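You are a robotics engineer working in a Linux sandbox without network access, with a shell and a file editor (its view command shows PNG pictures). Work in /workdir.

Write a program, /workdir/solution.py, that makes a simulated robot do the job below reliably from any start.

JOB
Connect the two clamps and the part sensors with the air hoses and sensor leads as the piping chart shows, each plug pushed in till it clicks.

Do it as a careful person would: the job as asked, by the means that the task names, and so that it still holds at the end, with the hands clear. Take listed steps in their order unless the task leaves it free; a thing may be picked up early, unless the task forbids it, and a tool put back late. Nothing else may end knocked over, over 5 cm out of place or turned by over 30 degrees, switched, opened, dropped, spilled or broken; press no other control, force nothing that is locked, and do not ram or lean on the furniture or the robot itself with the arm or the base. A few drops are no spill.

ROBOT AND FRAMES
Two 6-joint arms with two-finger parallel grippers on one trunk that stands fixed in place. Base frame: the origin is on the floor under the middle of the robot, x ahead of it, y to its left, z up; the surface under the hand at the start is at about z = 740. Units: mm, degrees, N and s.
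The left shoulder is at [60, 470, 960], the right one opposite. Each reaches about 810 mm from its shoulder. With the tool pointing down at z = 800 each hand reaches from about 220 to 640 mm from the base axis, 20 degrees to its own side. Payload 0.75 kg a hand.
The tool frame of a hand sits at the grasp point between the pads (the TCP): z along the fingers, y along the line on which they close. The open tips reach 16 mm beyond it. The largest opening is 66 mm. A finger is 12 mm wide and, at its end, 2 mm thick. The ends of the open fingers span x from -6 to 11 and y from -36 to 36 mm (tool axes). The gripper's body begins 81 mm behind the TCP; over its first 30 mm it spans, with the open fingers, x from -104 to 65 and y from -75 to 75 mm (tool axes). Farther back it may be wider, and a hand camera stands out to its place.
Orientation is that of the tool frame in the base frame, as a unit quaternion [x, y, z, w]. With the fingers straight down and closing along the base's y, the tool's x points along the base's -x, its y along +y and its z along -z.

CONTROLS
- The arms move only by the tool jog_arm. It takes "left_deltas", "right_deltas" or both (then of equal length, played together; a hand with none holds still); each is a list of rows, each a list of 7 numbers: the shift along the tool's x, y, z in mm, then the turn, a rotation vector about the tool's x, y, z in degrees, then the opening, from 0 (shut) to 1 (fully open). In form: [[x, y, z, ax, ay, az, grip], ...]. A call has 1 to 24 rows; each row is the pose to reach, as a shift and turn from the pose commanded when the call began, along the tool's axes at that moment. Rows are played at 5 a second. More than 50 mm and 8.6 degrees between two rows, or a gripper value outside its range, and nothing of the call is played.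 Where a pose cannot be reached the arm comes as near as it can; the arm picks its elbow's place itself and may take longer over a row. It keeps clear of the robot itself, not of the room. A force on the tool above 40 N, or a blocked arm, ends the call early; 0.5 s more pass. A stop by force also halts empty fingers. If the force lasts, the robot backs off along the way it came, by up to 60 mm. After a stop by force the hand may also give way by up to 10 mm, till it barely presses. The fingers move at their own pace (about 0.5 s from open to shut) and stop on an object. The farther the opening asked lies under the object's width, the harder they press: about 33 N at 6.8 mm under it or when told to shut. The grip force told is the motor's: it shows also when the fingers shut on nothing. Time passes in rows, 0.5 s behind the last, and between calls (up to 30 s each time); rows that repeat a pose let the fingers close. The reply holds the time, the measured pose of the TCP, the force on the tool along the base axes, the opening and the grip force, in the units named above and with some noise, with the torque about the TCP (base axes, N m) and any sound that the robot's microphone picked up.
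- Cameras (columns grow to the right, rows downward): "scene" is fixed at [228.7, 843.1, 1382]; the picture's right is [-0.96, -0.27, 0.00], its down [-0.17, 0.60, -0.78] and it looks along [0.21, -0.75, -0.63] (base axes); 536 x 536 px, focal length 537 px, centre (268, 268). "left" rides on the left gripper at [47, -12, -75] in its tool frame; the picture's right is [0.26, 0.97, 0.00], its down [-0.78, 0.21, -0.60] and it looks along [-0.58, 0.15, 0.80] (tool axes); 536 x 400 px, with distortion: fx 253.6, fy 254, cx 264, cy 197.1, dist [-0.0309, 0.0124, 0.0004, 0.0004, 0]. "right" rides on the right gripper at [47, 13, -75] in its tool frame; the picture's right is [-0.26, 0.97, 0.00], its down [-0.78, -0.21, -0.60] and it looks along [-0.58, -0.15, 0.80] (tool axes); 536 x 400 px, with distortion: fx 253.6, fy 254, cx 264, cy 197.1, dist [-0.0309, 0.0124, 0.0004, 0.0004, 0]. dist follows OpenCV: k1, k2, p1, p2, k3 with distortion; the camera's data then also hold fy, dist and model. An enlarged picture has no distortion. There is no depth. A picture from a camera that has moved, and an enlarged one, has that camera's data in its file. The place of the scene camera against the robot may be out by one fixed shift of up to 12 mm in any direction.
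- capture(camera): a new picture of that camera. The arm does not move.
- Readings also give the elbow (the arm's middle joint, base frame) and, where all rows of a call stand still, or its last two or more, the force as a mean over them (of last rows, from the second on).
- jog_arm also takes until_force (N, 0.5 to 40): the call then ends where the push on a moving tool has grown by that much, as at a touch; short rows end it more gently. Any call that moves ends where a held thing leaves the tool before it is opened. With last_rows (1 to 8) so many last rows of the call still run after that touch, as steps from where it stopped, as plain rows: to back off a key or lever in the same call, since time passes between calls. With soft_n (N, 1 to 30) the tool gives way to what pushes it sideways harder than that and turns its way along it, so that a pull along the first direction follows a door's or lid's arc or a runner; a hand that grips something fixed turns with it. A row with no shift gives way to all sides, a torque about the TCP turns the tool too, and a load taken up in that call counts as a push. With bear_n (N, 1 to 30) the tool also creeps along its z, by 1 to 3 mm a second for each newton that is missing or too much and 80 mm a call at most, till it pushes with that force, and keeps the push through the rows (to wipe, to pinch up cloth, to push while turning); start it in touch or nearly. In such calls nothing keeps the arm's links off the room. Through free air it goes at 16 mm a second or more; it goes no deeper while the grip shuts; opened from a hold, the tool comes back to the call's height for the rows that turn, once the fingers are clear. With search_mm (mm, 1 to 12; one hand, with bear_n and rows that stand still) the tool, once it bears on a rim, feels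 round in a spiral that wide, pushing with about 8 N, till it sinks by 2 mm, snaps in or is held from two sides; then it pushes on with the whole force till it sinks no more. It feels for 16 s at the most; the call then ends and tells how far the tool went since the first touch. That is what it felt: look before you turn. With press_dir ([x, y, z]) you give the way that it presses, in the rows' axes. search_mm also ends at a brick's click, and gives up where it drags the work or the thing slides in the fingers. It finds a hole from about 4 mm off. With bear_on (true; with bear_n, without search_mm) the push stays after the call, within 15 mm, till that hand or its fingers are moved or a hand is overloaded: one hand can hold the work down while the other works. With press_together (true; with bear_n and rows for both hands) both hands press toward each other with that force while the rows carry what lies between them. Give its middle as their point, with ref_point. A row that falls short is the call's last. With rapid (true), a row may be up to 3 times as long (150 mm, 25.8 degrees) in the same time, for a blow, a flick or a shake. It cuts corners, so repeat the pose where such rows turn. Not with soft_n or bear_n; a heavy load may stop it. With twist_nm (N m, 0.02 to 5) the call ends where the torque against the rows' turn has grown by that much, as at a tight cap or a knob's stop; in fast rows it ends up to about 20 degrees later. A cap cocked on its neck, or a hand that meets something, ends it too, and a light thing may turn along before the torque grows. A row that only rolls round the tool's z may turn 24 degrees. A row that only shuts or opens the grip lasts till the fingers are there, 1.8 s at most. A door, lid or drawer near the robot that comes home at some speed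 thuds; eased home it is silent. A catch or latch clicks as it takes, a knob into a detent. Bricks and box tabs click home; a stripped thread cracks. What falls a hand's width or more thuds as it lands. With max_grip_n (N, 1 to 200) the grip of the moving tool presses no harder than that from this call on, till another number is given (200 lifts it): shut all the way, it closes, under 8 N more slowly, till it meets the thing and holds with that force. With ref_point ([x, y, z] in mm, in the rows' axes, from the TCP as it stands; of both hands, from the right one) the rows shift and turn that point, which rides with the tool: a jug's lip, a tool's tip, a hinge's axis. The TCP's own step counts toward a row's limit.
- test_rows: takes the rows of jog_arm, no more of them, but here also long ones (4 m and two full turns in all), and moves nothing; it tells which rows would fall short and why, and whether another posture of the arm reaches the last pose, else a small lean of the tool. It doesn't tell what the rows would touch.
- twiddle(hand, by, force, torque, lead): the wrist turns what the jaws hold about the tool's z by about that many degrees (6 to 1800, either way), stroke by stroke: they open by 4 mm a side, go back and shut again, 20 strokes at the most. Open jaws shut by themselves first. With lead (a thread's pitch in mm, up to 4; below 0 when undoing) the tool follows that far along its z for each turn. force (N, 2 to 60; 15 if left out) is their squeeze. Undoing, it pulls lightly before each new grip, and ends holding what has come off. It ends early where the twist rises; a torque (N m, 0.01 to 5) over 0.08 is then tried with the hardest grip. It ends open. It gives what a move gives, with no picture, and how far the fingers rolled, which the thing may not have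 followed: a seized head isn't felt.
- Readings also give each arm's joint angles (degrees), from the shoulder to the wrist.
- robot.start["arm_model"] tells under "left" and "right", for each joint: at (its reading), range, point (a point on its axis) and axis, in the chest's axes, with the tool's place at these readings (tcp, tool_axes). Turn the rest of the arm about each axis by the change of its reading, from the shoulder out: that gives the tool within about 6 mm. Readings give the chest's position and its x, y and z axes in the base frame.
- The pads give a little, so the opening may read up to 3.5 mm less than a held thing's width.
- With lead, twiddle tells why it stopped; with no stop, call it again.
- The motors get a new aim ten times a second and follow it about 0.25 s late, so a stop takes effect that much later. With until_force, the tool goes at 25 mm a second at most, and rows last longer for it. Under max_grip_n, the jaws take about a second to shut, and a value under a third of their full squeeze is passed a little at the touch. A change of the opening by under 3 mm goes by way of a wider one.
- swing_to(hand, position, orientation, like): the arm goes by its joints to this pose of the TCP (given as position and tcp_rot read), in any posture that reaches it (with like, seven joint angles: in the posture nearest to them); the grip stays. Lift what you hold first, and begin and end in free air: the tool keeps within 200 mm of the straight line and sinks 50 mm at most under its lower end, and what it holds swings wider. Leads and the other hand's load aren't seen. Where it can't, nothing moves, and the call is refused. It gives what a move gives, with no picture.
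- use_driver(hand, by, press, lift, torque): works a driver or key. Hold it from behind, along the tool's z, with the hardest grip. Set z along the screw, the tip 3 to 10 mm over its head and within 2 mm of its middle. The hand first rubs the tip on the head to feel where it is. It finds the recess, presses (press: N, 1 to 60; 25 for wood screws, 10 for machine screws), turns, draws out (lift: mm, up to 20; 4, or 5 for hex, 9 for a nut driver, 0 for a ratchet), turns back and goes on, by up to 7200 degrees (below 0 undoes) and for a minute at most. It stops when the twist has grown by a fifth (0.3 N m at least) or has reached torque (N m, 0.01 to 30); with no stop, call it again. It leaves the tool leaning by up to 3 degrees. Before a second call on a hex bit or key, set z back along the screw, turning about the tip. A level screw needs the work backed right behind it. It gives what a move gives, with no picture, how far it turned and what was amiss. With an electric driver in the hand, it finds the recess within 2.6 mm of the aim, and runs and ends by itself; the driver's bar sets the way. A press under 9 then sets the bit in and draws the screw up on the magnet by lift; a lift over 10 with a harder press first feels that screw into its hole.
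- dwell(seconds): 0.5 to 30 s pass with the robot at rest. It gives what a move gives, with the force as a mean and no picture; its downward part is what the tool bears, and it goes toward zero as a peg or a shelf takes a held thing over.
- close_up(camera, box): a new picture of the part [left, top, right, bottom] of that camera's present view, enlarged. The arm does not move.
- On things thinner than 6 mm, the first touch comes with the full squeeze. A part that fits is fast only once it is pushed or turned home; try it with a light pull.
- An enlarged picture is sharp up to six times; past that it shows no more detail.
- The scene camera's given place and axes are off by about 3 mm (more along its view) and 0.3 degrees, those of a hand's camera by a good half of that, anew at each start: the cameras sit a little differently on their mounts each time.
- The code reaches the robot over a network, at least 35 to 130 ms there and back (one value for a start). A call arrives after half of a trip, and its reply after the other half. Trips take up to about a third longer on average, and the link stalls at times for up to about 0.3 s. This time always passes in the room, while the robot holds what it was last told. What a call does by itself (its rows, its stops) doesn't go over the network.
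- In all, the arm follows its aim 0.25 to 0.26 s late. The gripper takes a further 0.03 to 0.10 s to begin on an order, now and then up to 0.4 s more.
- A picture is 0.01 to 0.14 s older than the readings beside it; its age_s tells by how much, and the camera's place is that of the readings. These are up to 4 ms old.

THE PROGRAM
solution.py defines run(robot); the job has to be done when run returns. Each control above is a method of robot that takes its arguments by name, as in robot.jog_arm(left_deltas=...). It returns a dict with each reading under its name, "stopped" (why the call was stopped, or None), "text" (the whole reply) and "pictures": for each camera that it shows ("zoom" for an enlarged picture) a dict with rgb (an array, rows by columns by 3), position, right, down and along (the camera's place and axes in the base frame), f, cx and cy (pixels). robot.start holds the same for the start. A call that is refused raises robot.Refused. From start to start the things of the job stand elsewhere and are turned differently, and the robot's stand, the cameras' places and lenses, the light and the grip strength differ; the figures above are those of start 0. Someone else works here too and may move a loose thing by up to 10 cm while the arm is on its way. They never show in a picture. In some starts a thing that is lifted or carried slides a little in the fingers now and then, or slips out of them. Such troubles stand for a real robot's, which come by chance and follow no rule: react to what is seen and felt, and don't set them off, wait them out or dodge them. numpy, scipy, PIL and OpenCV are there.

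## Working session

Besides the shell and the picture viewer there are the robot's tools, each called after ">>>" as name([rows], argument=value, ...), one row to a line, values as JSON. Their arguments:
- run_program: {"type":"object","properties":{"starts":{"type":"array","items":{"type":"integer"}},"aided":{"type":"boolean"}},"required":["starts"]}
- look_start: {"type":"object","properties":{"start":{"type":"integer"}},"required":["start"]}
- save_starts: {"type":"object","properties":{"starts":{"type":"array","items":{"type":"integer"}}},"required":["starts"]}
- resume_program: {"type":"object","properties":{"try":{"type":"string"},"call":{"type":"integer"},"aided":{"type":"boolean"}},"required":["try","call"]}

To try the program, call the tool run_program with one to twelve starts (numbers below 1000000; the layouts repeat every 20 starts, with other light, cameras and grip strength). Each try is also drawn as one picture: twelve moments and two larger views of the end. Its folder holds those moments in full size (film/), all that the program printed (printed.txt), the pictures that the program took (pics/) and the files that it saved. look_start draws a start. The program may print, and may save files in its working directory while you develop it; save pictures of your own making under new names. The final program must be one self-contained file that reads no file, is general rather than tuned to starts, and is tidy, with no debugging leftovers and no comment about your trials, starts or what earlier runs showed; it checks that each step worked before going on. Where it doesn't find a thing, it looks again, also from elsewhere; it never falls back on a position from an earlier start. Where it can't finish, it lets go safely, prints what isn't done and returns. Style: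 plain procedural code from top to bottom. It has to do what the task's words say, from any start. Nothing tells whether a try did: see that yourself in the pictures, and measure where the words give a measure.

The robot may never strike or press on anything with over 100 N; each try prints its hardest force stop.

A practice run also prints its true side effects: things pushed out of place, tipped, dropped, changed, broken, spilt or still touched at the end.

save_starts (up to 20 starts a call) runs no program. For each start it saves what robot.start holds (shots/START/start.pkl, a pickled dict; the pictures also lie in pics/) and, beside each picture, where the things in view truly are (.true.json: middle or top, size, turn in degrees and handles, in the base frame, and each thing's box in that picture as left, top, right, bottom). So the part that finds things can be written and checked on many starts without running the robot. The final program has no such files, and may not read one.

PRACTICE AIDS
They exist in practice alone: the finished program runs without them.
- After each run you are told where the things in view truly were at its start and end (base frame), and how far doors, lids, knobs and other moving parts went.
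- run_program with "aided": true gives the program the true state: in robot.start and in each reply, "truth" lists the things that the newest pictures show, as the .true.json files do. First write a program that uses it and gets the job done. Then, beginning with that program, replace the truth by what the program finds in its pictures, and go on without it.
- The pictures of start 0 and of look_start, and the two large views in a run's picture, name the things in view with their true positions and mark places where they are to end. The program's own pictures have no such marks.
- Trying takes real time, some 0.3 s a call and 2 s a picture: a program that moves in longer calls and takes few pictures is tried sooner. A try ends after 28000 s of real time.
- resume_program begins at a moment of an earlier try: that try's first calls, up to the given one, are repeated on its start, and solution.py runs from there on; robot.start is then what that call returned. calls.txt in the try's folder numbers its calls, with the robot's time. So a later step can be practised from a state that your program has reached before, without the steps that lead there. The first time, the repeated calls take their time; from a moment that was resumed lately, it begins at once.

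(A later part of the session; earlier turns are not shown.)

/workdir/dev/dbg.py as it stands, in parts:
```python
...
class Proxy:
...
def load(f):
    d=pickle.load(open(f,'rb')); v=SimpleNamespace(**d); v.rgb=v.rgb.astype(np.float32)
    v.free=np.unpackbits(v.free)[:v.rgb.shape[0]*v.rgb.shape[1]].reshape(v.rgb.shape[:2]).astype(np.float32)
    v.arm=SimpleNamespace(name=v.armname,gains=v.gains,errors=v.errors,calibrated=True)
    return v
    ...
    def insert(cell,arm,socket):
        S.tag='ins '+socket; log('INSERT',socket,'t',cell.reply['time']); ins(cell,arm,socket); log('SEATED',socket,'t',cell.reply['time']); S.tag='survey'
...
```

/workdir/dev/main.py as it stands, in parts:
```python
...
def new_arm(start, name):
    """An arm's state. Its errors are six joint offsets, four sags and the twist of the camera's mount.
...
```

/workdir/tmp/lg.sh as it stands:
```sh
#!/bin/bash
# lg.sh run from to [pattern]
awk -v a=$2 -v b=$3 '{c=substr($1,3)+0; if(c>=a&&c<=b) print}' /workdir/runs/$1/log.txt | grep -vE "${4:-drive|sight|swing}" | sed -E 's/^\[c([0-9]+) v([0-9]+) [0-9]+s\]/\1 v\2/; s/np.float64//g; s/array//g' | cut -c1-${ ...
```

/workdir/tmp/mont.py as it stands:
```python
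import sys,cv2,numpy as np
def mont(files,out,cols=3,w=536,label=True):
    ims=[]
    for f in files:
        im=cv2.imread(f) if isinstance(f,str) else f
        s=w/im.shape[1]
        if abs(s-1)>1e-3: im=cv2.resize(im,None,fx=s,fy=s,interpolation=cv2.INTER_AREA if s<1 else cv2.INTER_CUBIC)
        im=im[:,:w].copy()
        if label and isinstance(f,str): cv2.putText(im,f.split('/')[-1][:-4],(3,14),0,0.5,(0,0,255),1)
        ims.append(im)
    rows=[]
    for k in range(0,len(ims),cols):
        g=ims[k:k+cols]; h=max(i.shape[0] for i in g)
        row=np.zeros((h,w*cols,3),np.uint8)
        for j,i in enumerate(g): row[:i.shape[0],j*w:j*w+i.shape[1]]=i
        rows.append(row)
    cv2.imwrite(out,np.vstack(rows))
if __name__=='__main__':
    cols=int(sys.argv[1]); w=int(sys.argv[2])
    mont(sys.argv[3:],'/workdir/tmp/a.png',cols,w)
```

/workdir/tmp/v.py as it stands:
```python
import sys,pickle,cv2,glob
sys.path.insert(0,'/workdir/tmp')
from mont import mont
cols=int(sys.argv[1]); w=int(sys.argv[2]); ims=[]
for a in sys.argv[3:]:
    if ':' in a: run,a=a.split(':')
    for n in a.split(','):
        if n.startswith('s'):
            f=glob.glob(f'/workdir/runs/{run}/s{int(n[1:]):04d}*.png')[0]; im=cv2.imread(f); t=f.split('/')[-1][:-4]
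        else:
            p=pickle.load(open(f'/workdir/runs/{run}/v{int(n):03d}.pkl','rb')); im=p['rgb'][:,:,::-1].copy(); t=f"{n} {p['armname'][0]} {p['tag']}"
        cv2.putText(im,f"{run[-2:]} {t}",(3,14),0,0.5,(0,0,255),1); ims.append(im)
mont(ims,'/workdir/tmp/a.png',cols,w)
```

>>> run_program(starts=[0,2,14,17], aided=true)

```text
start 0: the program ran to its end; ended at 287 s after 167 calls; force stops 0; side effects: none; picture: runs/023_start0/film.png
truly, at the start (base frame, mm): blue air hose middle [259.0, 287.0, 744.0]; blue hose plug middle [262.0, 462.0, 748.0], turned -80.0 degrees; blue hose plug middle [256.0, 112.0, 748.0], turned -119.0 degrees; black air hose middle [296.0, 238.0, 744.0]; black hose plug middle [302.0, 413.0, 748.0], turned -129.0 degrees; black hose plug middle [290.0, 63.0, 748.0], turned -74.0 degrees; yellow sensor lead middle [387.0, 290.0, 744.0]; yellow sensor plug middle [372.0, 469.0, 748.0], turned -180.0 degrees; yellow sensor plug middle [407.0, 113.0, 748.0], turned -17.0 degrees; yellow sensor lead middle [403.0, 198.0, 744.0]; yellow sensor plug middle [411.0, 377.0, 748.0], turned -109.0 degrees; yellow sensor plug middle [393.0, 20.0, 748.0], turned -88.0 degrees; blue air hose middle [249.0, -128.0, 744.0]; blue hose plug middle [233.0, 46.0, 748.0], turned -75.0 degrees; blue hose plug middle [265.0, -302.0, 748.0], turned -110.0 degrees; black air hose middle [279.0, -212.0, 744.0]
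truly, at the end (base frame, mm): blue air hose middle [259.0, 287.0, 744.0]; blue hose plug middle [262.0, 462.0, 748.0], turned -80.0 degrees; blue hose plug middle [256.0, 112.0, 748.0], turned -119.0 degrees; black air hose middle [296.0, 238.0, 744.0]; black hose plug middle [302.0, 413.0, 748.0], turned -133.0 degrees; black hose plug middle [290.0, 63.0, 748.0], turned -68.0 degrees; yellow sensor lead middle [539.0, 102.0, 891.0]; yellow sensor plug middle [552.0, 18.0, 803.0], turned 94.0 degrees; yellow sensor plug middle [552.0, 162.0, 803.0], turned -172.0 degrees; yellow sensor lead middle [525.0, 162.0, 876.0]; yellow sensor plug middle [552.0, 54.0, 804.0], turned -37.0 degrees; yellow sensor plug middle [472.0, 264.0, 804.0], turned -179.0 degrees; blue air hose middle [249.0, -128.0, 744.0]; blue hose plug middle [233.0, 46.0, 748.0], turned -75.0 degrees; blue hose plug middle [265.0, -302.0, 748.0], turned -110.0 degrees; black air hose middle [279.0, -212.0, 744.0]
left PART to B: the left arm did not get to its place
Not plugged in: 1, 2, 3, 4, C, D, left SHUT, left OPEN, right SHUT, right OPEN, right ARM, right PART

start 2: the program ran to its end; ended at 303 s after 178 calls; force stops 0; side effects: cl black line1 a on the floor; cl black line1 b on the floor; picture: runs/023_start2/film.png
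truly, at the start (base frame, mm): blue air hose middle [313.0, 334.0, 744.0]; blue hose plug middle [319.0, 509.0, 748.0], turned -81.0 degrees; blue hose plug middle [308.0, 159.0, 748.0], turned -120.0 degrees; black air hose middle [507.0, 339.0, 781.0]; black hose plug middle [467.0, 500.0, 750.0], turned -76.0 degrees; black hose plug middle [610.0, 205.0, 798.0], turned -7.0 degrees; yellow sensor lead middle [400.0, 284.0, 744.0]; yellow sensor plug middle [400.0, 463.0, 748.0], turned -106.0 degrees; yellow sensor plug middle [399.0, 105.0, 748.0], turned -73.0 degrees; yellow sensor lead middle [457.0, 257.0, 744.0]; yellow sensor plug middle [462.0, 436.0, 748.0], turned -115.0 degrees; yellow sensor plug middle [455.0, 78.0, 748.0], turned -25.0 degrees; blue air hose middle [290.0, -136.0, 744.0]; blue hose plug middle [299.0, 38.0, 748.0], turned -82.0 degrees; blue hose plug middle [280.0, -311.0, 748.0], turned -121.0 degrees; black air hose middle [342.0, -193.0, 744.0]
truly, at the end (base frame, mm): blue air hose middle [313.0, 334.0, 744.0]; blue hose plug middle [319.0, 509.0, 748.0], turned -81.0 degrees; blue hose plug middle [308.0, 159.0, 748.0], turned -120.0 degrees; black hose plug middle [27.0, 434.0, 9.0], turned 58.0 degrees; yellow sensor lead middle [568.0, 209.0, 880.0]; yellow sensor plug middle [522.0, 315.0, 803.0], turned 1.0 degrees; yellow sensor plug middle [602.0, 104.0, 803.0], turned 132.0 degrees; yellow sensor lead middle [587.0, 154.0, 889.0]; yellow sensor plug middle [602.0, 68.0, 803.0], turned 32.0 degrees; yellow sensor plug middle [602.0, 212.0, 803.0], turned -137.0 degrees; blue air hose middle [290.0, -136.0, 744.0]; blue hose plug middle [299.0, 38.0, 748.0], turned -82.0 degrees; blue hose plug middle [280.0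, -311.0, 748.0], turned -121.0 degrees; black air hose middle [342.0, -193.0, 744.0]; black hose plug middle [344.0, -18.0, 748.0], turned -128.0 degrees; black hose plug middle [340.0, -368.0, 748.0], turned -72.0 degrees
Not plugged in: 1, 2, 3, 4, C, D, left SHUT, left OPEN, right SHUT, right OPEN, right ARM, right PART

start 14: the program ran to its end; ended at 285 s after 167 calls; force stops 0; side effects: none; picture: runs/023_start14/film.png
truly, at the start (base frame, mm): blue air hose middle [373.0, 241.0, 746.0]; blue hose plug middle [432.0, 405.0, 748.0], turned -17.0 degrees; blue hose plug middle [286.0, 91.0, 748.0], turned 145.0 degrees; black air hose middle [383.0, 255.0, 751.0]; black hose plug middle [412.0, 424.0, 748.0], turned -3.0 degrees; black hose plug middle [301.0, 105.0, 763.0], turned 138.0 degrees; yellow sensor lead middle [356.0, 176.0, 744.0]; yellow sensor plug middle [325.0, 352.0, 748.0], turned -91.0 degrees; yellow sensor plug middle [391.0, 1.0, 748.0], turned -55.0 degrees; yellow sensor lead middle [457.0, 191.0, 744.0]; yellow sensor plug middle [474.0, 369.0, 748.0], turned -111.0 degrees; yellow sensor plug middle [439.0, 13.0, 748.0], turned -79.0 degrees; blue air hose middle [310.0, -341.0, 744.0]; blue hose plug middle [311.0, -166.0, 748.0], turned -79.0 degrees; blue hose plug middle [309.0, -516.0, 748.0], turned -118.0 degrees; black air hose middle [336.0, -265.0, 744.0]
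truly, at the end (base frame, mm): blue air hose middle [343.0, 251.0, 746.0]; blue hose plug middle [421.0, 408.0, 748.0], turned -32.0 degrees; black air hose middle [355.0, 264.0, 751.0]; black hose plug middle [409.0, 431.0, 748.0], turned -22.0 degrees; yellow sensor lead middle [547.0, 114.0, 872.0]; yellow sensor plug middle [602.0, 4.0, 803.0], turned 48.0 degrees; yellow sensor plug middle [522.0, 215.0, 803.0], turned -171.0 degrees; yellow sensor lead middle [587.0, 71.0, 864.0]; yellow sensor plug middle [602.0, -33.0, 803.0], turned 25.0 degrees; yellow sensor plug middle [602.0, 112.0, 803.0], turned 180.0 degrees; blue air hose middle [310.0, -341.0, 744.0]; blue hose plug middle [311.0, -166.0, 748.0], turned -79.0 degrees; blue hose plug middle [309.0, -516.0, 748.0], turned -118.0 degrees; black air hose middle [336.0, -265.0, 744.0]; black hose plug middle [337.0, -90.0, 748.0], turned -127.0 degrees; black hose plug middle [336.0, -440.0, 748.0], turned -71.0 degrees
left ARM to A: the plug does not show in the fingers
Not plugged in: 1, 2, 3, 4, C, D, left SHUT, left OPEN, right SHUT, right OPEN, right ARM, right PART

start 17: the program ran to its end; ended at 282 s after 167 calls; force stops 0; side effects: none; picture: runs/023_start17/film.png
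truly, at the start (base frame, mm): blue air hose middle [366.0, 251.0, 746.0]; blue hose plug middle [306.0, 416.0, 748.0], turned 106.0 degrees; blue hose plug middle [420.0, 85.0, 749.0], turned -72.0 degrees; black air hose middle [295.0, 135.0, 744.0]; black hose plug middle [296.0, 310.0, 748.0], turned 52.0 degrees; black hose plug middle [295.0, -40.0, 748.0], turned -80.0 degrees; yellow sensor lead middle [328.0, 140.0, 748.0]; yellow sensor plug middle [290.0, 314.0, 764.0], turned 103.0 degrees; yellow sensor plug middle [349.0, -37.0, 748.0], turned 23.0 degrees; yellow sensor lead middle [395.0, 175.0, 744.0]; yellow sensor plug middle [402.0, 354.0, 748.0], turned -116.0 degrees; yellow sensor plug middle [389.0, -4.0, 748.0], turned 87.0 degrees; blue air hose middle [238.0, -301.0, 744.0]; blue hose plug middle [227.0, -127.0, 748.0], turned -75.0 degrees; blue hose plug middle [248.0, -476.0, 748.0], turned -115.0 degrees; black air hose middle [281.0, -319.0, 744.0]
truly, at the end (base frame, mm): blue air hose middle [375.0, 254.0, 744.0]; blue hose plug middle [313.0, 417.0, 748.0], turned 146.0 degrees; blue hose plug middle [424.0, 86.0, 748.0], turned 91.0 degrees; black air hose middle [303.0, 135.0, 744.0]; black hose plug middle [328.0, 308.0, 748.0], turned 63.0 degrees; black hose plug middle [295.0, -39.0, 748.0], turned 122.0 degrees; yellow sensor lead middle [499.0, 62.0, 877.0]; yellow sensor plug middle [551.0, -46.0, 804.0], turned 71.0 degrees; yellow sensor plug middle [472.0, 165.0, 803.0], turned -162.0 degrees; yellow sensor lead middle [534.0, 20.0, 869.0]; yellow sensor plug middle [552.0, -82.0, 803.0], turned 59.0 degrees; yellow sensor plug middle [552.0, 62.0, 803.0], turned 180.0 degrees; blue air hose middle [238.0,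 -301.0, 744.0]; blue hose plug middle [248.0, -476.0, 748.0], turned -115.0 degrees; black air hose middle [281.0, -319.0, 744.0]; black hose plug middle [288.0, -493.0, 748.0], turned -70.0 degrees
Not plugged in: 1, 2, 3, 4, C, D, left SHUT, left OPEN, right SHUT, right OPEN, right ARM, right PART
```

```bash
cd /workdir; ls runs/023_start2/s*.png | head -14 | xargs -n1 basename | tr '\n' ' '; tmp/lg.sh 023_start2 33 62 "sight|^.{14,20}     [0-9]" 200 | sed -E "s/dq \[[^]]*\] //" | head -30; python3 tmp/v.py 4 400 023_start2:$(ls runs/023_start2/s*.png | head -8 | sed -E 's/.*\/s0*([0-9]+)_.*/s\1/' | paste -sd,) 023_start14:$(ls runs/023_start14/s*pull*.png | head -8 | sed -E 's/.*\/s0*([0-9]+)_.*/s\1/' | paste -sd,)
```

```text
s0034_take.png s0043_pull0.png s0045_pull1.png s0047_pull2.png s0049_pull3.png s0051_pull4.png s0061_take.png s0071_pull0.png s0073_pull1.png s0075_pull2.png s0077_pull3.png s0079_pull4.png s0098_take.png s0125_take.png 33 v13 LINES yellow [11, 12, 13] 2.4s
33 v13 LINES blue [11, 12, 13] 1.1s
33 v13 LINES black [11, 12, 13] 1.4s
33 v13    offer 4.7 yellow [-162, 427, 8] left PART 1.9 None
33 v13    offer 4.5 yellow [-109, 15, 10] left PART 2.7 [-150, 357, 9]
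33 v13    offer 5.3 yellow [-109, 15, 10] B 2.5 [-150, 213, 9]
33 v13    offer 3.7 yellow [-162, 43, 12] left PART 2.1 None
33 v13    offer -5.1 black [-96, 462, 11] None 0.4 [-295, 53, -1]
33 v13 TAKE None [-96, 462, 11] [-0.06, 1.0, 0.01] cost 0.4 left 62.0 [-0.1, -0.02, 0.99] t 70.8
35 v13   drive left [464.0, 469.0, 798.0] len 247 err [-0.0, -1.3, -0.1] q [-14.0, 30.0, 108.0, 37.0, 53.0, 45.0] F [1.3, -0.7, 2.6]
36 v14   near (([ 0.8, -1.1, -0.9]), 13) 0.2s
36 v14   room 11.0
37 v14   drive left [464.0, 487.0, 780.0] len 26 err [-0.8, -0.2, 0.3] q [-6.0, 27.0, 112.0, 26.0, 40.0, 62.0] F [5.6, -1.2, -4.0]
38 v14   drive left [466.0, 492.0, 763.0] len 18 err [0.3, 0.8, 0.4] q [-5.0, 30.0, 111.0, 27.0, 38.0, 61.0] F [-4.9, 0.8, 2.6]
40 v14   drive left [466.0, 493.0, 803.0] len 40 err [1.1, -0.3, 0.8] q [-5.0, 25.0, 111.0, 24.0, 43.0, 65.0] F [1.9, -0.5, -3.7]
41 v15   held 0.82 [30.   0.6 24.4] [62.7  0.2] w 16.6
41 v15 PULL [-295, 53, -1]
42 v15   drive left [468.0, 461.0, 912.0] len 113 err [-1.0, 2.0, -0.5] q [-14.0, 19.0, 98.0, 28.0, 72.0, 66.0] F [-0.5, 0.7, -4.0]
44 v15   drive left [415.0, 319.0, 1121.0] len 259 err [-0.6, -0.2, -0.3] q [-39.0, 20.0, 61.0, 38.0, 123.0, 65.0] F [-6.1, 5.8, -4.5]
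46 v15   drive left [291.0, 174.0, 1105.0] len 191 err [-0.7, -0.6, -0.6] q [-63.0, 21.0, 59.0, 25.0, 126.0, 39.0] F [-3.4, 7.8, -3.4]
48 v15   drive left [268.0, 366.0, 977.0] len 232 err [0.4, -1.1, 0.1] q [-47.0, -4.0, 120.0, 24.0, 94.0, 38.0] F [3.9, -4.1, -0.6]
50 v15   drive left [267.0, 447.0, 803.0] len 192 err [1.0, -0.9, 0.1] q [-29.0, 8.0, 145.0, 34.0, 46.0, 33.0] F [0.6, -0.9, 2.6]
52 v15   drive left [267.0, 455.0, 763.0] len 41 err [0.9, 0.2, 1.0] q [-27.0, 17.0, 146.0, 42.0, 38.0, 25.0] F [0.8, -1.3, 3.2]
54 v15   reply jog_arm None | heard thud, thud []
54 v15   drive left [267.0, 435.0, 804.0] len 45 err [-0.5, 0.7, -0.7] q [-31.0, 9.0, 144.0, 32.0, 48.0, 32.0] F [-0.5, 1.5, -4.5]
55 v15   drive left [308.0, 282.0, 1000.0] len 253 err [0.8, 3.2, 1.2] q [-51.0, 10.0, 97.0, 24.0, 103.0, 38.0] F [-3.6, 6.1, -1.8]
57 v16   drive left [368.0, 442.0, 1000.0] len 167 err [1.4, -1.3, 0.7] q [-17.0, -5.0, 110.0, 19.0, 82.0, 69.0] F [5.4, -3.0, 1.1]
59 v17   drive left [428.0, 202.0, 1000.0] len 246 err [-0.4, 0.6, 1.2] q [-51.0, 27.0, 72.0, 35.0, 96.0, 68.0] F [-4.5, 7.1, -1.7]
60 v18 LINES yellow [16, 17, 18] 2.7s
60 v18 LINES blue [16, 17, 18] 1.2s
```

View /workdir/tmp/a.png

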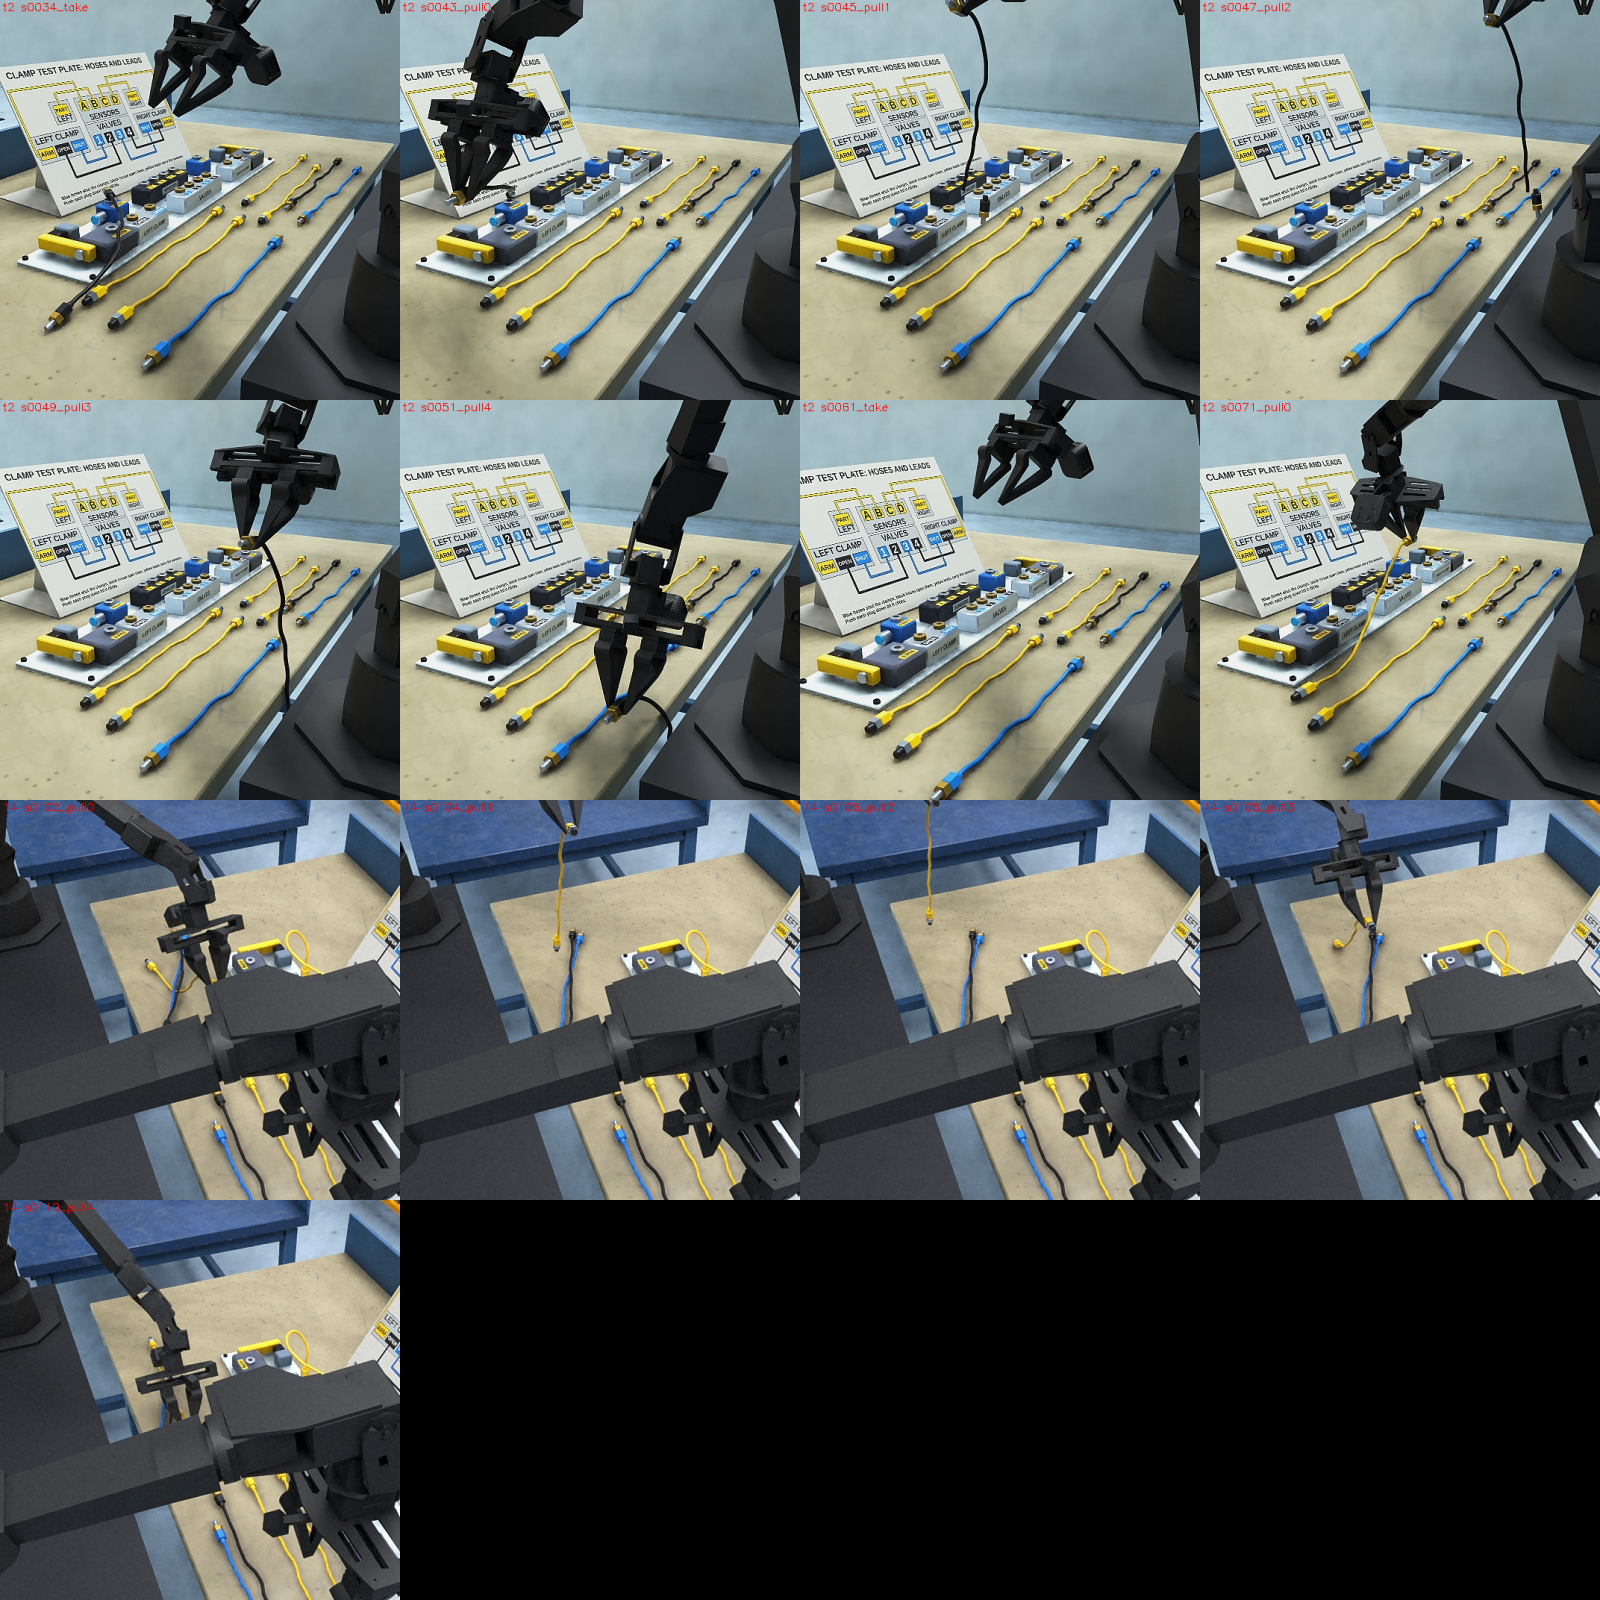

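```bash
cd /workdir; tmp/lg.sh 023_start0 33 70 "sight|^.{14,20}     [0-9]" 210 | head -42; python3 - <<'E'
import sys; sys.path.insert(0,'dev')
from dbg import *
import json,glob
st=pickle.load(open('shots/0/start.pkl','rb')); a=new_arm(st,'left'); print(np.degrees(a.limits).T)
for n in range(20):
    t=json.load(open(glob.glob(f'shots/{n}/pics/*scene*.true.json')[0])); t=t['things'] if isinstance(t,dict) else t
    print(n,[(x['name'][:12],x.get('centre') or x.get('top')) for x in t if not any(w in x['name'] for w in('plug','hose','lead','socket'))][:2],end=' | ')
E
```

```text
33 v13 LINES yellow [11, 12, 13] 2.5s
33 v13 LINES blue [11, 12, 13] 1.4s
33 v13 LINES black [11, 12, 13] 2.0s
33 v13    offer 5.4 yellow [-138, 483, 10] left PART 1.9 [-150, -33, 9]
33 v13    offer 5.7 yellow [-98, 391, 8] left PART 2.2 [-150, -33, 9]
33 v13    offer 8.9 yellow [-97, -120, 12] left PART 6.2 [-150, 357, 9]
33 v13    offer 6.3 yellow [-97, -120, 12] B 2.5 [-150, 213, 9]
33 v13 TAKE left PART [-138, 483, 10] [-0.04, 1.0, 0.0] cost 1.9 left 56.0 [0.0, -0.0, 1.0] t 67.2
35 v13   drive left [371.0, 435.0, 792.0] len 247 err [1.0, -0.3, -1.1] dq [-0.03, 0.42, -0.38, 0.05, 0.2, -0.15] q [-25.0, 25.0, 121.0, 37.0, 57.0, 36.0] F [1.2, -0.5, 2.2]
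36 v14   near (([-2.8, -2.1, -1.4]), 4) 0.2s
36 v14   room 23.0
37 v14   drive left [370.0, 449.0, 769.0] len 26 err [0.3, -0.2, 0.2] dq [-0.13, -0.16, 0.27, 0.44, -0.33, -0.22] q [-23.0, 29.0, 121.0, 38.0, 54.0, 33.0] F [0.8, -1.1, 2.6]
38 v14   drive left [369.0, 459.0, 754.0] len 18 err [-0.2, -0.3, 0.3] dq [0.04, -0.0, -0.16, -0.4, 0.21, 0.3] q [-21.0, 31.0, 122.0, 39.0, 52.0, 32.0] F [1.0, -0.7, 2.1]
40 v14   drive left [368.0, 459.0, 794.0] len 40 err [-0.1, -1.0, -0.2] dq [-0.01, 0.12, -0.26, -0.46, 0.2, 0.15] q [-21.0, 24.0, 122.0, 36.0, 57.0, 37.0] F [3.7, -2.2, -4.5]
41 v15   held 0.83 [25.8  0.4 25.3] [56.2  0.2] w 16.3
41 v15 PULL [-150, -33, 9]
42 v15   drive left [371.0, 428.0, 904.0] len 114 err [-1.4, 0.3, 0.7] dq [-0.03, -0.37, 0.33, -0.05, -0.07, -0.04] q [-25.0, 10.0, 115.0, 29.0, 76.0, 46.0] F [1.3, 0.4, -5.0]
44 v15   drive left [360.0, 285.0, 1116.0] len 256 err [0.0, 0.2, -1.3] dq [-0.03, 0.04, 0.33, 0.09, -0.12, 0.02] q [-48.0, 17.0, 69.0, 39.0, 126.0, 57.0] F [-5.5, 6.7, -3.6]
46 v15 TROUBLE Trouble('the left arm did not get to its place')
48 v15   swing left [-63.0, 55.0, 20.0, 80.0, 124.0, 96.0] dq [-0.1, 1.4, 1.6, -0.7, -0.2, -0.8]
50 v15   drive left [368.0, 458.0, 785.0] len 461 err [1.6, 0.8, 0.4] dq [0.21, -0.01, -0.16, 0.14, -0.07, 0.03] q [-21.0, 26.0, 122.0, 37.0, 55.0, 36.0] F [1.0, 0.1, 2.3]
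51 v15   drive left [368.0, 458.0, 760.0] len 25 err [0.5, 0.2, -0.7] dq [0.13, 0.2, -0.23, -0.18, 0.05, 0.26] q [-21.0, 30.0, 122.0, 39.0, 52.0, 33.0] F [-4.1, 2.0, 2.8]
53 v15   drive left [373.0, 433.0, 797.0] len 45 err [0.2, -0.6, -0.6] dq [0.04, 0.24, -0.33, -0.37, 0.22, 0.15] q [-24.0, 25.0, 119.0, 33.0, 60.0, 36.0] F [-0.7, 1.6, -3.6]
54 v15   drive left [269.0, 236.0, 1000.0] len 302 err [0.6, 0.7, 1.0] dq [0.19, -0.2, -0.01, -0.06, -0.01, 0.15] q [-60.0, 13.0, 93.0, 19.0, 107.0, 31.0] F [-3.5, 6.4, -2.2]
56 v16   drive left [329.0, 396.0, 1000.0] len 170 err [0.2, -0.2, 1.1] dq [-0.05, -0.1, -0.12, 0.05, 0.09, 0.15] q [-28.0, -9.0, 113.0, 18.0, 85.0, 59.0] F [4.5, -3.0, 1.0]
58 v17   drive left [329.0, 76.0, 1000.0] len 320 err [-0.1, -0.1, -1.0] dq [-0.06, 0.05, 0.17, 0.09, -0.11, -0.19] q [-68.0, 41.0, 47.0, 32.0, 114.0, 60.0] F [-5.1, 11.5, -2.9]
59 v18 LINES yellow [16, 17, 18] 2.7s
59 v18 LINES blue [16, 17, 18] 1.6s
59 v18 LINES black [16, 17, 18] 1.9s
59 v18    offer 9.3 yellow [-137, 483, 10] left PART 2.0 None
59 v18    offer 8.5 yellow [-137, 483, 10] left PART 2.0 [-150, -33, 9]
59 v18    offer 7.8 yellow [-137, 483, 10] B 1.8 None
59 v18    offer 3.8 yellow [-118, 7, 9] left PART 1.9 None
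59 v18    offer 3.2 yellow [-118, 7, 9] left PART 1.9 [-150, 357, 9]
59 v18    offer 3.0 yellow [-170, 102, 8] left PART 2.1 None
59 v18    offer 3.3 yellow [-170, 102, 8] left PART 2.1 [-150, 357, 9]
59 v18 TAKE left PART [-170, 102, 8] [-0.25, -0.97, -0.0] cost 2.1 left 56.0 [-0.1, 0.02, 0.99] t 112.8
62 v18   drive left [344.0, 154.0, 791.0] len 223 err [-2.3, -0.7, -0.3] dq [-0.34, -0.12, 0.25, -0.07, -0.23, -0.35] q [-35.0, 26.0, 119.0, -63.0, 33.0, -55.0] F [0.1, 0.5, 3.2]
63 v19   near (([-0.1,  0.7,  0.6]), 0) 0.2s
63 v19   room 23.0
64 v19   drive left [342.0, 140.0, 769.0] len 26 err [0.4, 1.0, -0.6] dq [0.21, 0.15, -0.25, 0.85, 0.38, -0.78] q [-36.0, 31.0, 117.0, -68.0, 32.0, -51.0] F [-4.3, 4.3, 4.3]
65 v19   drive left [342.0, 130.0, 754.0] len 18 err [1.5, 1.2, 2.2] dq [0.38, -0.32, 0.26, -0.67, 0.21, 1.04] q [-38.0, 33.0, 116.0, -72.0, 31.0, -47.0] F [-6.8, 9.4, 12.3]
[[-175. -104.    2. -175. -105. -175.]
 [ 175.   70.  178.  175.  126.  175.]]
0 [] | 1 [] | 2 [] | 3 [] | 4 [] | 5 [] | 6 [] | 7 [] | 8 [] | 9 [] | 10 [] | 11 [] | 12 [] | 13 [] | 14 [] | 15 [] | 16 [] | 17 [] | 18 [] | 19 [] | 
```

```bash
cd /workdir && ls dev/src && wc -l dev/src/*.py && cat dev/src/10_head.py dev/src/20_arm.py
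```

```text
10_head.py
20_arm.py
30_view.py
40_plate.py
50_travel.py
55_shapes.py
60_plugs.py
70_handle.py
90_run.py
  100 dev/src/10_head.py
  221 dev/src/20_arm.py
  111 dev/src/30_view.py
  156 dev/src/40_plate.py
  161 dev/src/50_travel.py
  147 dev/src/55_shapes.py
  239 dev/src/60_plugs.py
  304 dev/src/70_handle.py
  207 dev/src/90_run.py
 1646 total
"""Pipes the clamp test plate: finds each line, takes its plugs one by one and clicks them into their sockets."""
from types import SimpleNamespace

import cv2
import numpy as np
from scipy.spatial.distance import cdist
from scipy.spatial.transform import Rotation

X, Y, Z = np.eye(3)
TABLE = 740.0
SIDES = {"left": 1, "right": -1}

# The piping chart: side of the plate, colour of the line, socket at the device, socket at the middle block.
CHART = [
    ("left", "yellow", "left PART", "B"), ("right", "yellow", "right PART", "C"),
    ("left", "yellow", "left ARM", "A"), ("right", "yellow", "right ARM", "D"),
    ("left", "blue", "left SHUT", "1"), ("right", "blue", "right SHUT", "3"),
    ("left", "black", "left OPEN", "2"), ("right", "black", "right OPEN", "4"),
]

# The plate in its own frame: x away from the robot, y to the left, z up from the table.
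SOCKET_TOP, LABEL_TOP = 52.0, 44.85
SOCKETS = {
    "1": (-40, 54), "2": (-40, 18), "3": (-40, -18), "4": (-40, -54),
    "A": (40, 54), "B": (40, 18), "C": (40, -18), "D": (40, -54),
    "left SHUT": (-40, 157), "left OPEN": (-40, 210), "left ARM": (-40, 265), "left PART": (40, 162),
    "right SHUT": (-40, -157), "right OPEN": (-40, -210), "right ARM": (-40, -265), "right PART": (40, -162),
}
SOCKET_COLOUR = {socket: line[1] for line in CHART for socket in line[2:]}
BLOCKS = [  # x from, x to, |y| from, |y| to, top
    (-75, 75, 0, 360, 7), (-68, -22, 0, 76, 46), (12, 58, 0, 76, 46), (-68, -22, 136, 231, 46),
    (-68, -10, 231, 305, 46), (-50, 55, 307, 325, 50), (22, 58, 262, 307, 46), (12, 58, 141, 208, 46),
    (120, 300, 0, 450, 220),
]
STAND = (-300, 191, -900, 900, 838)


class Trouble(Exception):
    """A step did not work."""


# ---------------------------------------------------------------- geometry

def length(v):
    return np.linalg.norm(v, axis=-1)


def unit(v):
    return v / (length(v)[..., None] + 1e-12)


def turn(vector):
    vector = np.asarray(vector, float)
    return Rotation.from_rotvec(vector.reshape(-1, 3)).as_matrix().reshape(vector.shape + (3,))


def turn_vector(matrix):
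    return Rotation.from_matrix(matrix.reshape(-1, 3, 3)).as_rotvec().reshape(matrix.shape[:-1])


def pose(rotation, position):
    frame = np.zeros(np.broadcast_shapes(np.shape(rotation)[:-2], np.shape(position)[:-1]) + (4, 4))
    frame[..., :3, :3], frame[..., :3, 3], frame[..., 3, 3] = rotation, position, 1
    return frame


def shifted(frame, shift):
    return pose(frame[..., :3, :3], frame[..., :3, 3] + shift)


def inverse(frame):
    return np.linalg.inv(frame)


def apply(frame, points):
    return points @ frame[:3, :3].T + frame[:3, 3]


def twist(frame):
    return np.concatenate([turn_vector(frame[..., :3, :3]), frame[..., :3, 3]], -1)


def untwist(vector):
    return pose(turn(vector[..., :3]), vector[..., 3:])


def across(axis):
    """Two unit vectors square to the axis and to each other; the first is the upper one."""
    level = unit(np.cross(axis, Z + 1e-3 * X))
    return np.cross(level, axis), level


def attitude(heading, lean):
    """The tool pointing down, leant by so many degrees towards a heading."""
    return turn(np.radians(heading) * Z) @ turn(np.radians(180 - lean) * Y)


def median(values):
    return float(np.median(values)) if np.size(values) else 0.0


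# ---------------------------------------------------------------- arms

JOINTS = [0, 1, 3, 4, 5, 6]
AXES = np.array([Z, Y, Y, Z, Y, Z])
LINKS = np.array([[0, 0, 0], [59.55, 0, 300], [0, 0, 300], [0, 0, 0], [0, 0, 0], [0, 0, 199.7]])
PLAY = np.radians([0.27, 0.15, 0.2, 0.2, 0.15, 0.3])  # about how far friction lets each joint trail its command
STICK = np.radians([0, 1.3, 0.9, 0, 0, 0])  # how much farther, for each metre of the hand's lever about the joint
DROOP = np.radians([0, 2.6, 1.7, 6, 2, 0])  # how far each joint sinks from its command, for each metre of that lever
GIVE = 1e-3 / np.array([80, 250, 210, 70, 160, 20])  # how far each joint yields, in radians per N mm
FULL_OPENING = 66.0


def new_arm(start, name):
    """An arm's state. Its errors are six joint offsets, four sags and the twist of the camera's mount.

    Its order is the posture last commanded, or None where that is not known. Bias and play correct its slack.
    """
    model = start["arm_model"][name]
    signs = np.array([1, 1, 1, 1, 1, 1]) if model["axis"][0][2] > 0 else np.array([-1, 1, 1, -1, 1, -1])
    return SimpleNamespace(
        name=name, signs=signs, shoulder=np.add(model["point"][1], start["chest position"]),
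        limits=np.sort(np.radians(model["range"])[JOINTS] * signs[:, None]), errors=np.zeros(16),
        order=None, bias=np.zeros(6), play=np.ones(6), sides=np.zeros(6), opening=FULL_OPENING, gains=np.ones(3),
        calibrated=False, held=None)


def chain(arm, q):
    """The tool's pose, and a point on the axis of each joint with that axis."""
    turns = turn(q[..., None] * AXES)
    rotation, point = np.eye(3), arm.shoulder + 0 * q[..., :3]
    points, axes = [], []
    for joint in range(6):
        rotation = rotation @ turns[..., joint, :, :]
        points.append(point)
        axes.append(rotation @ AXES[joint])
        point = point + rotation @ LINKS[joint]
    return pose(rotation, point), np.stack(points, -2), np.stack(axes, -2)


def forward(arm, q):
    return chain(arm, q)[0]


def backward(arm, tool, branch):
    """Joint angles for tool poses with the wrist bent one way or the other, and the room left to the limits."""
    to_wrist = tool[..., :3, 3] - LINKS[5, 2] * tool[..., :3, 2] - arm.shoulder
    yaw = np.arctan2(to_wrist[..., 1], to_wrist[..., 0])
    reach, upper, fore = length(to_wrist), length(LINKS[1]), LINKS[2, 2]
    slope = np.arccos(to_wrist[..., 2] / reach)
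    rise = np.arccos(np.clip((upper ** 2 + reach ** 2 - fore ** 2) / (2 * upper * reach), -1, 1))
    fall = np.arccos(np.clip((fore ** 2 + reach ** 2 - upper ** 2) / (2 * fore * reach), -1, 1))
    shoulder, forearm = slope - rise - np.arctan2(LINKS[1, 0], LINKS[1, 2]), slope + fall
    wrist = np.swapaxes(turn(yaw[..., None] * Z) @ turn(forearm[..., None] * Y), -1, -2) @ tool[..., :3, :3]
    q = np.stack([yaw, shoulder, forearm - shoulder,
                  np.arctan2(branch * wrist[..., 1, 2], branch * wrist[..., 0, 2]),
                  branch * np.arccos(np.clip(wrist[..., 2, 2], -1, 1)),
                  np.arctan2(branch * wrist[..., 2, 1], -branch * wrist[..., 2, 0])], -1)
    room = np.degrees(np.minimum(q - arm.limits[:, 0], arm.limits[:, 1] - q)).min(-1)
    return q, np.minimum(room, (upper + fore - 4 - reach) / 2)


def within_limits(arm, q):
    return np.clip(q, arm.limits[:, 0] + 0.002, arm.limits[:, 1] - 0.002)


def polish(arm, q, goal, joints=6, rounds=8, damping=100):
    """Joint angles near q for the goal; with three joints, for its position alone."""
    q = q.copy()
    for _ in range(rounds):
        tool, points, axes = chain(arm, q)
        rates = np.concatenate([np.cross(axes, tool[..., None, :3, 3] - points), 200 * axes], -1)[..., :joints, :joints]
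        swing = turn_vector(goal[..., :3, :3] @ np.swapaxes(tool[..., :3, :3], -1, -2))
        miss = np.concatenate([goal[..., :3, 3] - tool[..., :3, 3], 200 * swing], -1)[..., :joints, None]
        change = np.linalg.solve(rates @ np.swapaxes(rates, -1, -2) + damping * np.eye(joints), rates @ miss)
        q[..., :joints] += np.clip(change[..., 0], -0.3, 0.3)
    return within_limits(arm, q)


def levers(arm, q):
    """The lever of the hand's weight about each joint, in metres."""
    tool, points, axes = chain(arm, q)
    weight_at = tool[..., None, :3, 3] - 120 * tool[..., None, :3, 2]
    return (np.cross(weight_at - points, -Z) * axes).sum(-1) / 1000


def joint_error(arm, q, errors):
    """How far the joints truly stand from their readings."""
    return errors[:6] + levers(arm, q) * np.r_[0, errors[6:10], 0]


def slack(arm, q):
    """The commands that leave the joints where they are: their middle from the readings, and half their range."""
    lever = levers(arm, q)
    return arm.bias - DROOP * lever, arm.play * (PLAY + STICK * np.abs(lever))


def take_reply(cell, reply):
    """Keeps the newest readings: q is the joints as read, true_q and tool are the best guess of the truth."""
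    cell.reply = reply
    for name, arm in cell.arms.items():
        read = pose(Rotation.from_quat(reply[name + "_tcp_rot"]).as_matrix(), reply[name + "_position"])
        arm.q = polish(arm, np.radians(reply[name + "_joint angles"])[JOINTS] * arm.signs, read, 6, 1, 2e4)
        arm.true_q = arm.q + joint_error(arm, arm.q, arm.errors)
        arm.tool = forward(arm, arm.true_q)
        arm.width = reply[name + "_opening"]
    return reply


def command(cell, arm, order, control, **arguments):
    """One call that moves an arm and, if all goes well, leaves it commanded to that posture."""
    try:
        reply = take_reply(cell, control(**arguments))
    except cell.robot.Refused as refusal:
        raise Trouble(f"a move was refused: {refusal}")
    cell.sounds += str(reply.get("heard"))
    arm.order = None if reply["stopped"] else order
    if reply["stopped"]:
        raise Trouble(f"the {arm.name} arm was stopped: {reply['stopped']}")


def swing(cell, arm, order):
    """Commands a posture outright."""
    tool = forward(arm, order)
    command(cell, arm, order, cell.robot.swing_to, hand=arm.name, position=tool[:3, 3].tolist(),
            orientation=Rotation.from_matrix(tool[:3, :3]).as_quat().tolist(),
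            like=np.insert(np.degrees(order) * arm.signs, 2, 0).tolist())


def known_order(cell, arm):
    """The posture that is commanded. Where that is not known, the arm is told to stay where it is."""
    if arm.order is None:
        order = within_limits(arm, arm.q + slack(arm, arm.q)[0])
        try:
            swing(cell, arm, order)
        except Trouble:
            arm.order = order
    return arm.order


def jog(cell, arm, orders):
    """Commands these postures in turn by rows, with more rows between those that lie too far apart."""
    path = [known_order(cell, arm)]
    for order in orders:
        step = twist(inverse(forward(arm, path[-1])) @ forward(arm, order))
        parts = int(max(length(step[3:]) / 47, np.degrees(length(step[:3])) / 8)) + 1
        path += list(np.linspace(path[-1], order, parts + 1)[1:])
    for first in range(1, len(path), 24):
        part = np.array(path[first:first + 24])
        steps = twist(inverse(forward(arm, arm.order)) @ forward(arm, part))
        rows = np.c_[steps[:, 3:], np.degrees(steps[:, :3]), np.full(len(steps), arm.opening / FULL_OPENING)]
        command(cell, arm, part[-1], cell.robot.jog_arm, **{arm.name + "_deltas": rows.tolist()})


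def play(cell, arm, orders):
    """Commands these postures in turn. Rows cannot lead through a straight wrist, so there the arm swings."""
    orders = within_limits(arm, orders)
    orders = np.vstack([orders[:-1][np.abs(orders[:-1, 4]) > 0.08], orders[-1]])
    bends = np.r_[known_order(cell, arm)[4], orders[:, 4]]
    done = 0
    for at in np.flatnonzero(bends[1:] * bends[:-1] < 0.012):
        jog(cell, arm, orders[done:at])
        swing(cell, arm, orders[at])
        done = at + 1
    jog(cell, arm, orders[done:])


def set_opening(cell, arm, opening):
    arm.opening = opening
    jog(cell, arm, [known_order(cell, arm)] * 2)


def joint_path(arm, begin, end, count=40):
    """From one posture to another: the wrist's joints turn evenly while the TCP keeps to the straight line."""
    share = np.linspace(0, 1, count + 1)[1:, None]
    first, last = forward(arm, np.array([begin, end]))[:, :3, 3]
    return polish(arm, begin + share * (end - begin), pose(np.eye(3), first + share * (last - first)), 3, 4)


def follow(cell, arm, wanted, gain, free):
    """Plays rows that bring the joints' readings to those wanted; a move through free air teaches their slack."""
    order = known_order(cell, arm)
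    path = np.vstack([arm.q, wanted])
    middles, halves = slack(arm, path)
    sides = [np.clip((order - arm.q - middles[0]) / halves[0], -1, 1)]
    for change, half in zip(np.diff(path, axis=0), halves):
        sides.append(np.clip(sides[-1] + gain * change / half, -1, 1))
    play(cell, arm, (path + middles + np.array(sides) * halves)[1:])
    if np.abs(wanted[-1] - arm.q).max() > 0.12:
        arm.order = None
        raise Trouble(f"the {arm.name} arm did not get to its place")
    side, ways = sides[-1], np.abs(wanted - path[0]).max(0)
    turned = (np.abs(side) == 1) & (ways > 0)
    if free:
        miss = np.clip(wanted[-1] - arm.q, -0.02, 0.02) * turned
        miss -= np.clip(0.4 * miss, -0.002, 0.002)
        widen = miss * (side == -arm.sides) * (ways.max() < 0.1) / 2
        arm.play = np.clip(arm.play * (1 + side * widen / halves[-1]), 0.4, 2)
        arm.bias = np.clip(arm.bias + miss - widen, -0.04, 0.04)
    arm.sides = np.where(turned, side, arm.sides)


def drive(cell, arm, postures, pace=40.0, free=True):
    """Moves through the postures at so many mm a row, easing out at the end."""
    stops = [arm.true_q] + list(postures)
    path = np.vstack([stops[0]] + [joint_path(arm, a, b) for a, b in zip(stops, stops[1:])])
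    steps = twist(inverse(forward(arm, path[:-1])) @ forward(arm, path[1:]))
    cost = np.maximum.reduce([length(steps[:, 3:]) / pace, np.degrees(length(steps[:, :3])) / 7,
                              np.degrees(np.abs(np.diff(path, axis=0))).max(1) / 14])
    done = np.r_[0, np.cumsum(cost + 1e-9)]
    brake = min(done[-1], 0.6)
    marks = np.r_[np.linspace(0, done[-1] - brake, int(np.ceil(done[-1] - brake)) + 1)[1:],
                  done[-1] - brake * np.array([0.45, 0.15, 0])]
    wanted = np.stack([np.interp(marks, done, joint) for joint in path.T], 1)
    follow(cell, arm, wanted - joint_error(arm, wanted, arm.errors), 6, free)


def nudge(cell, arm, tool, pace=12.0, free=True):
    """A short straight move."""
    drive(cell, arm, [polish(arm, arm.true_q, tool)], pace, free)
```

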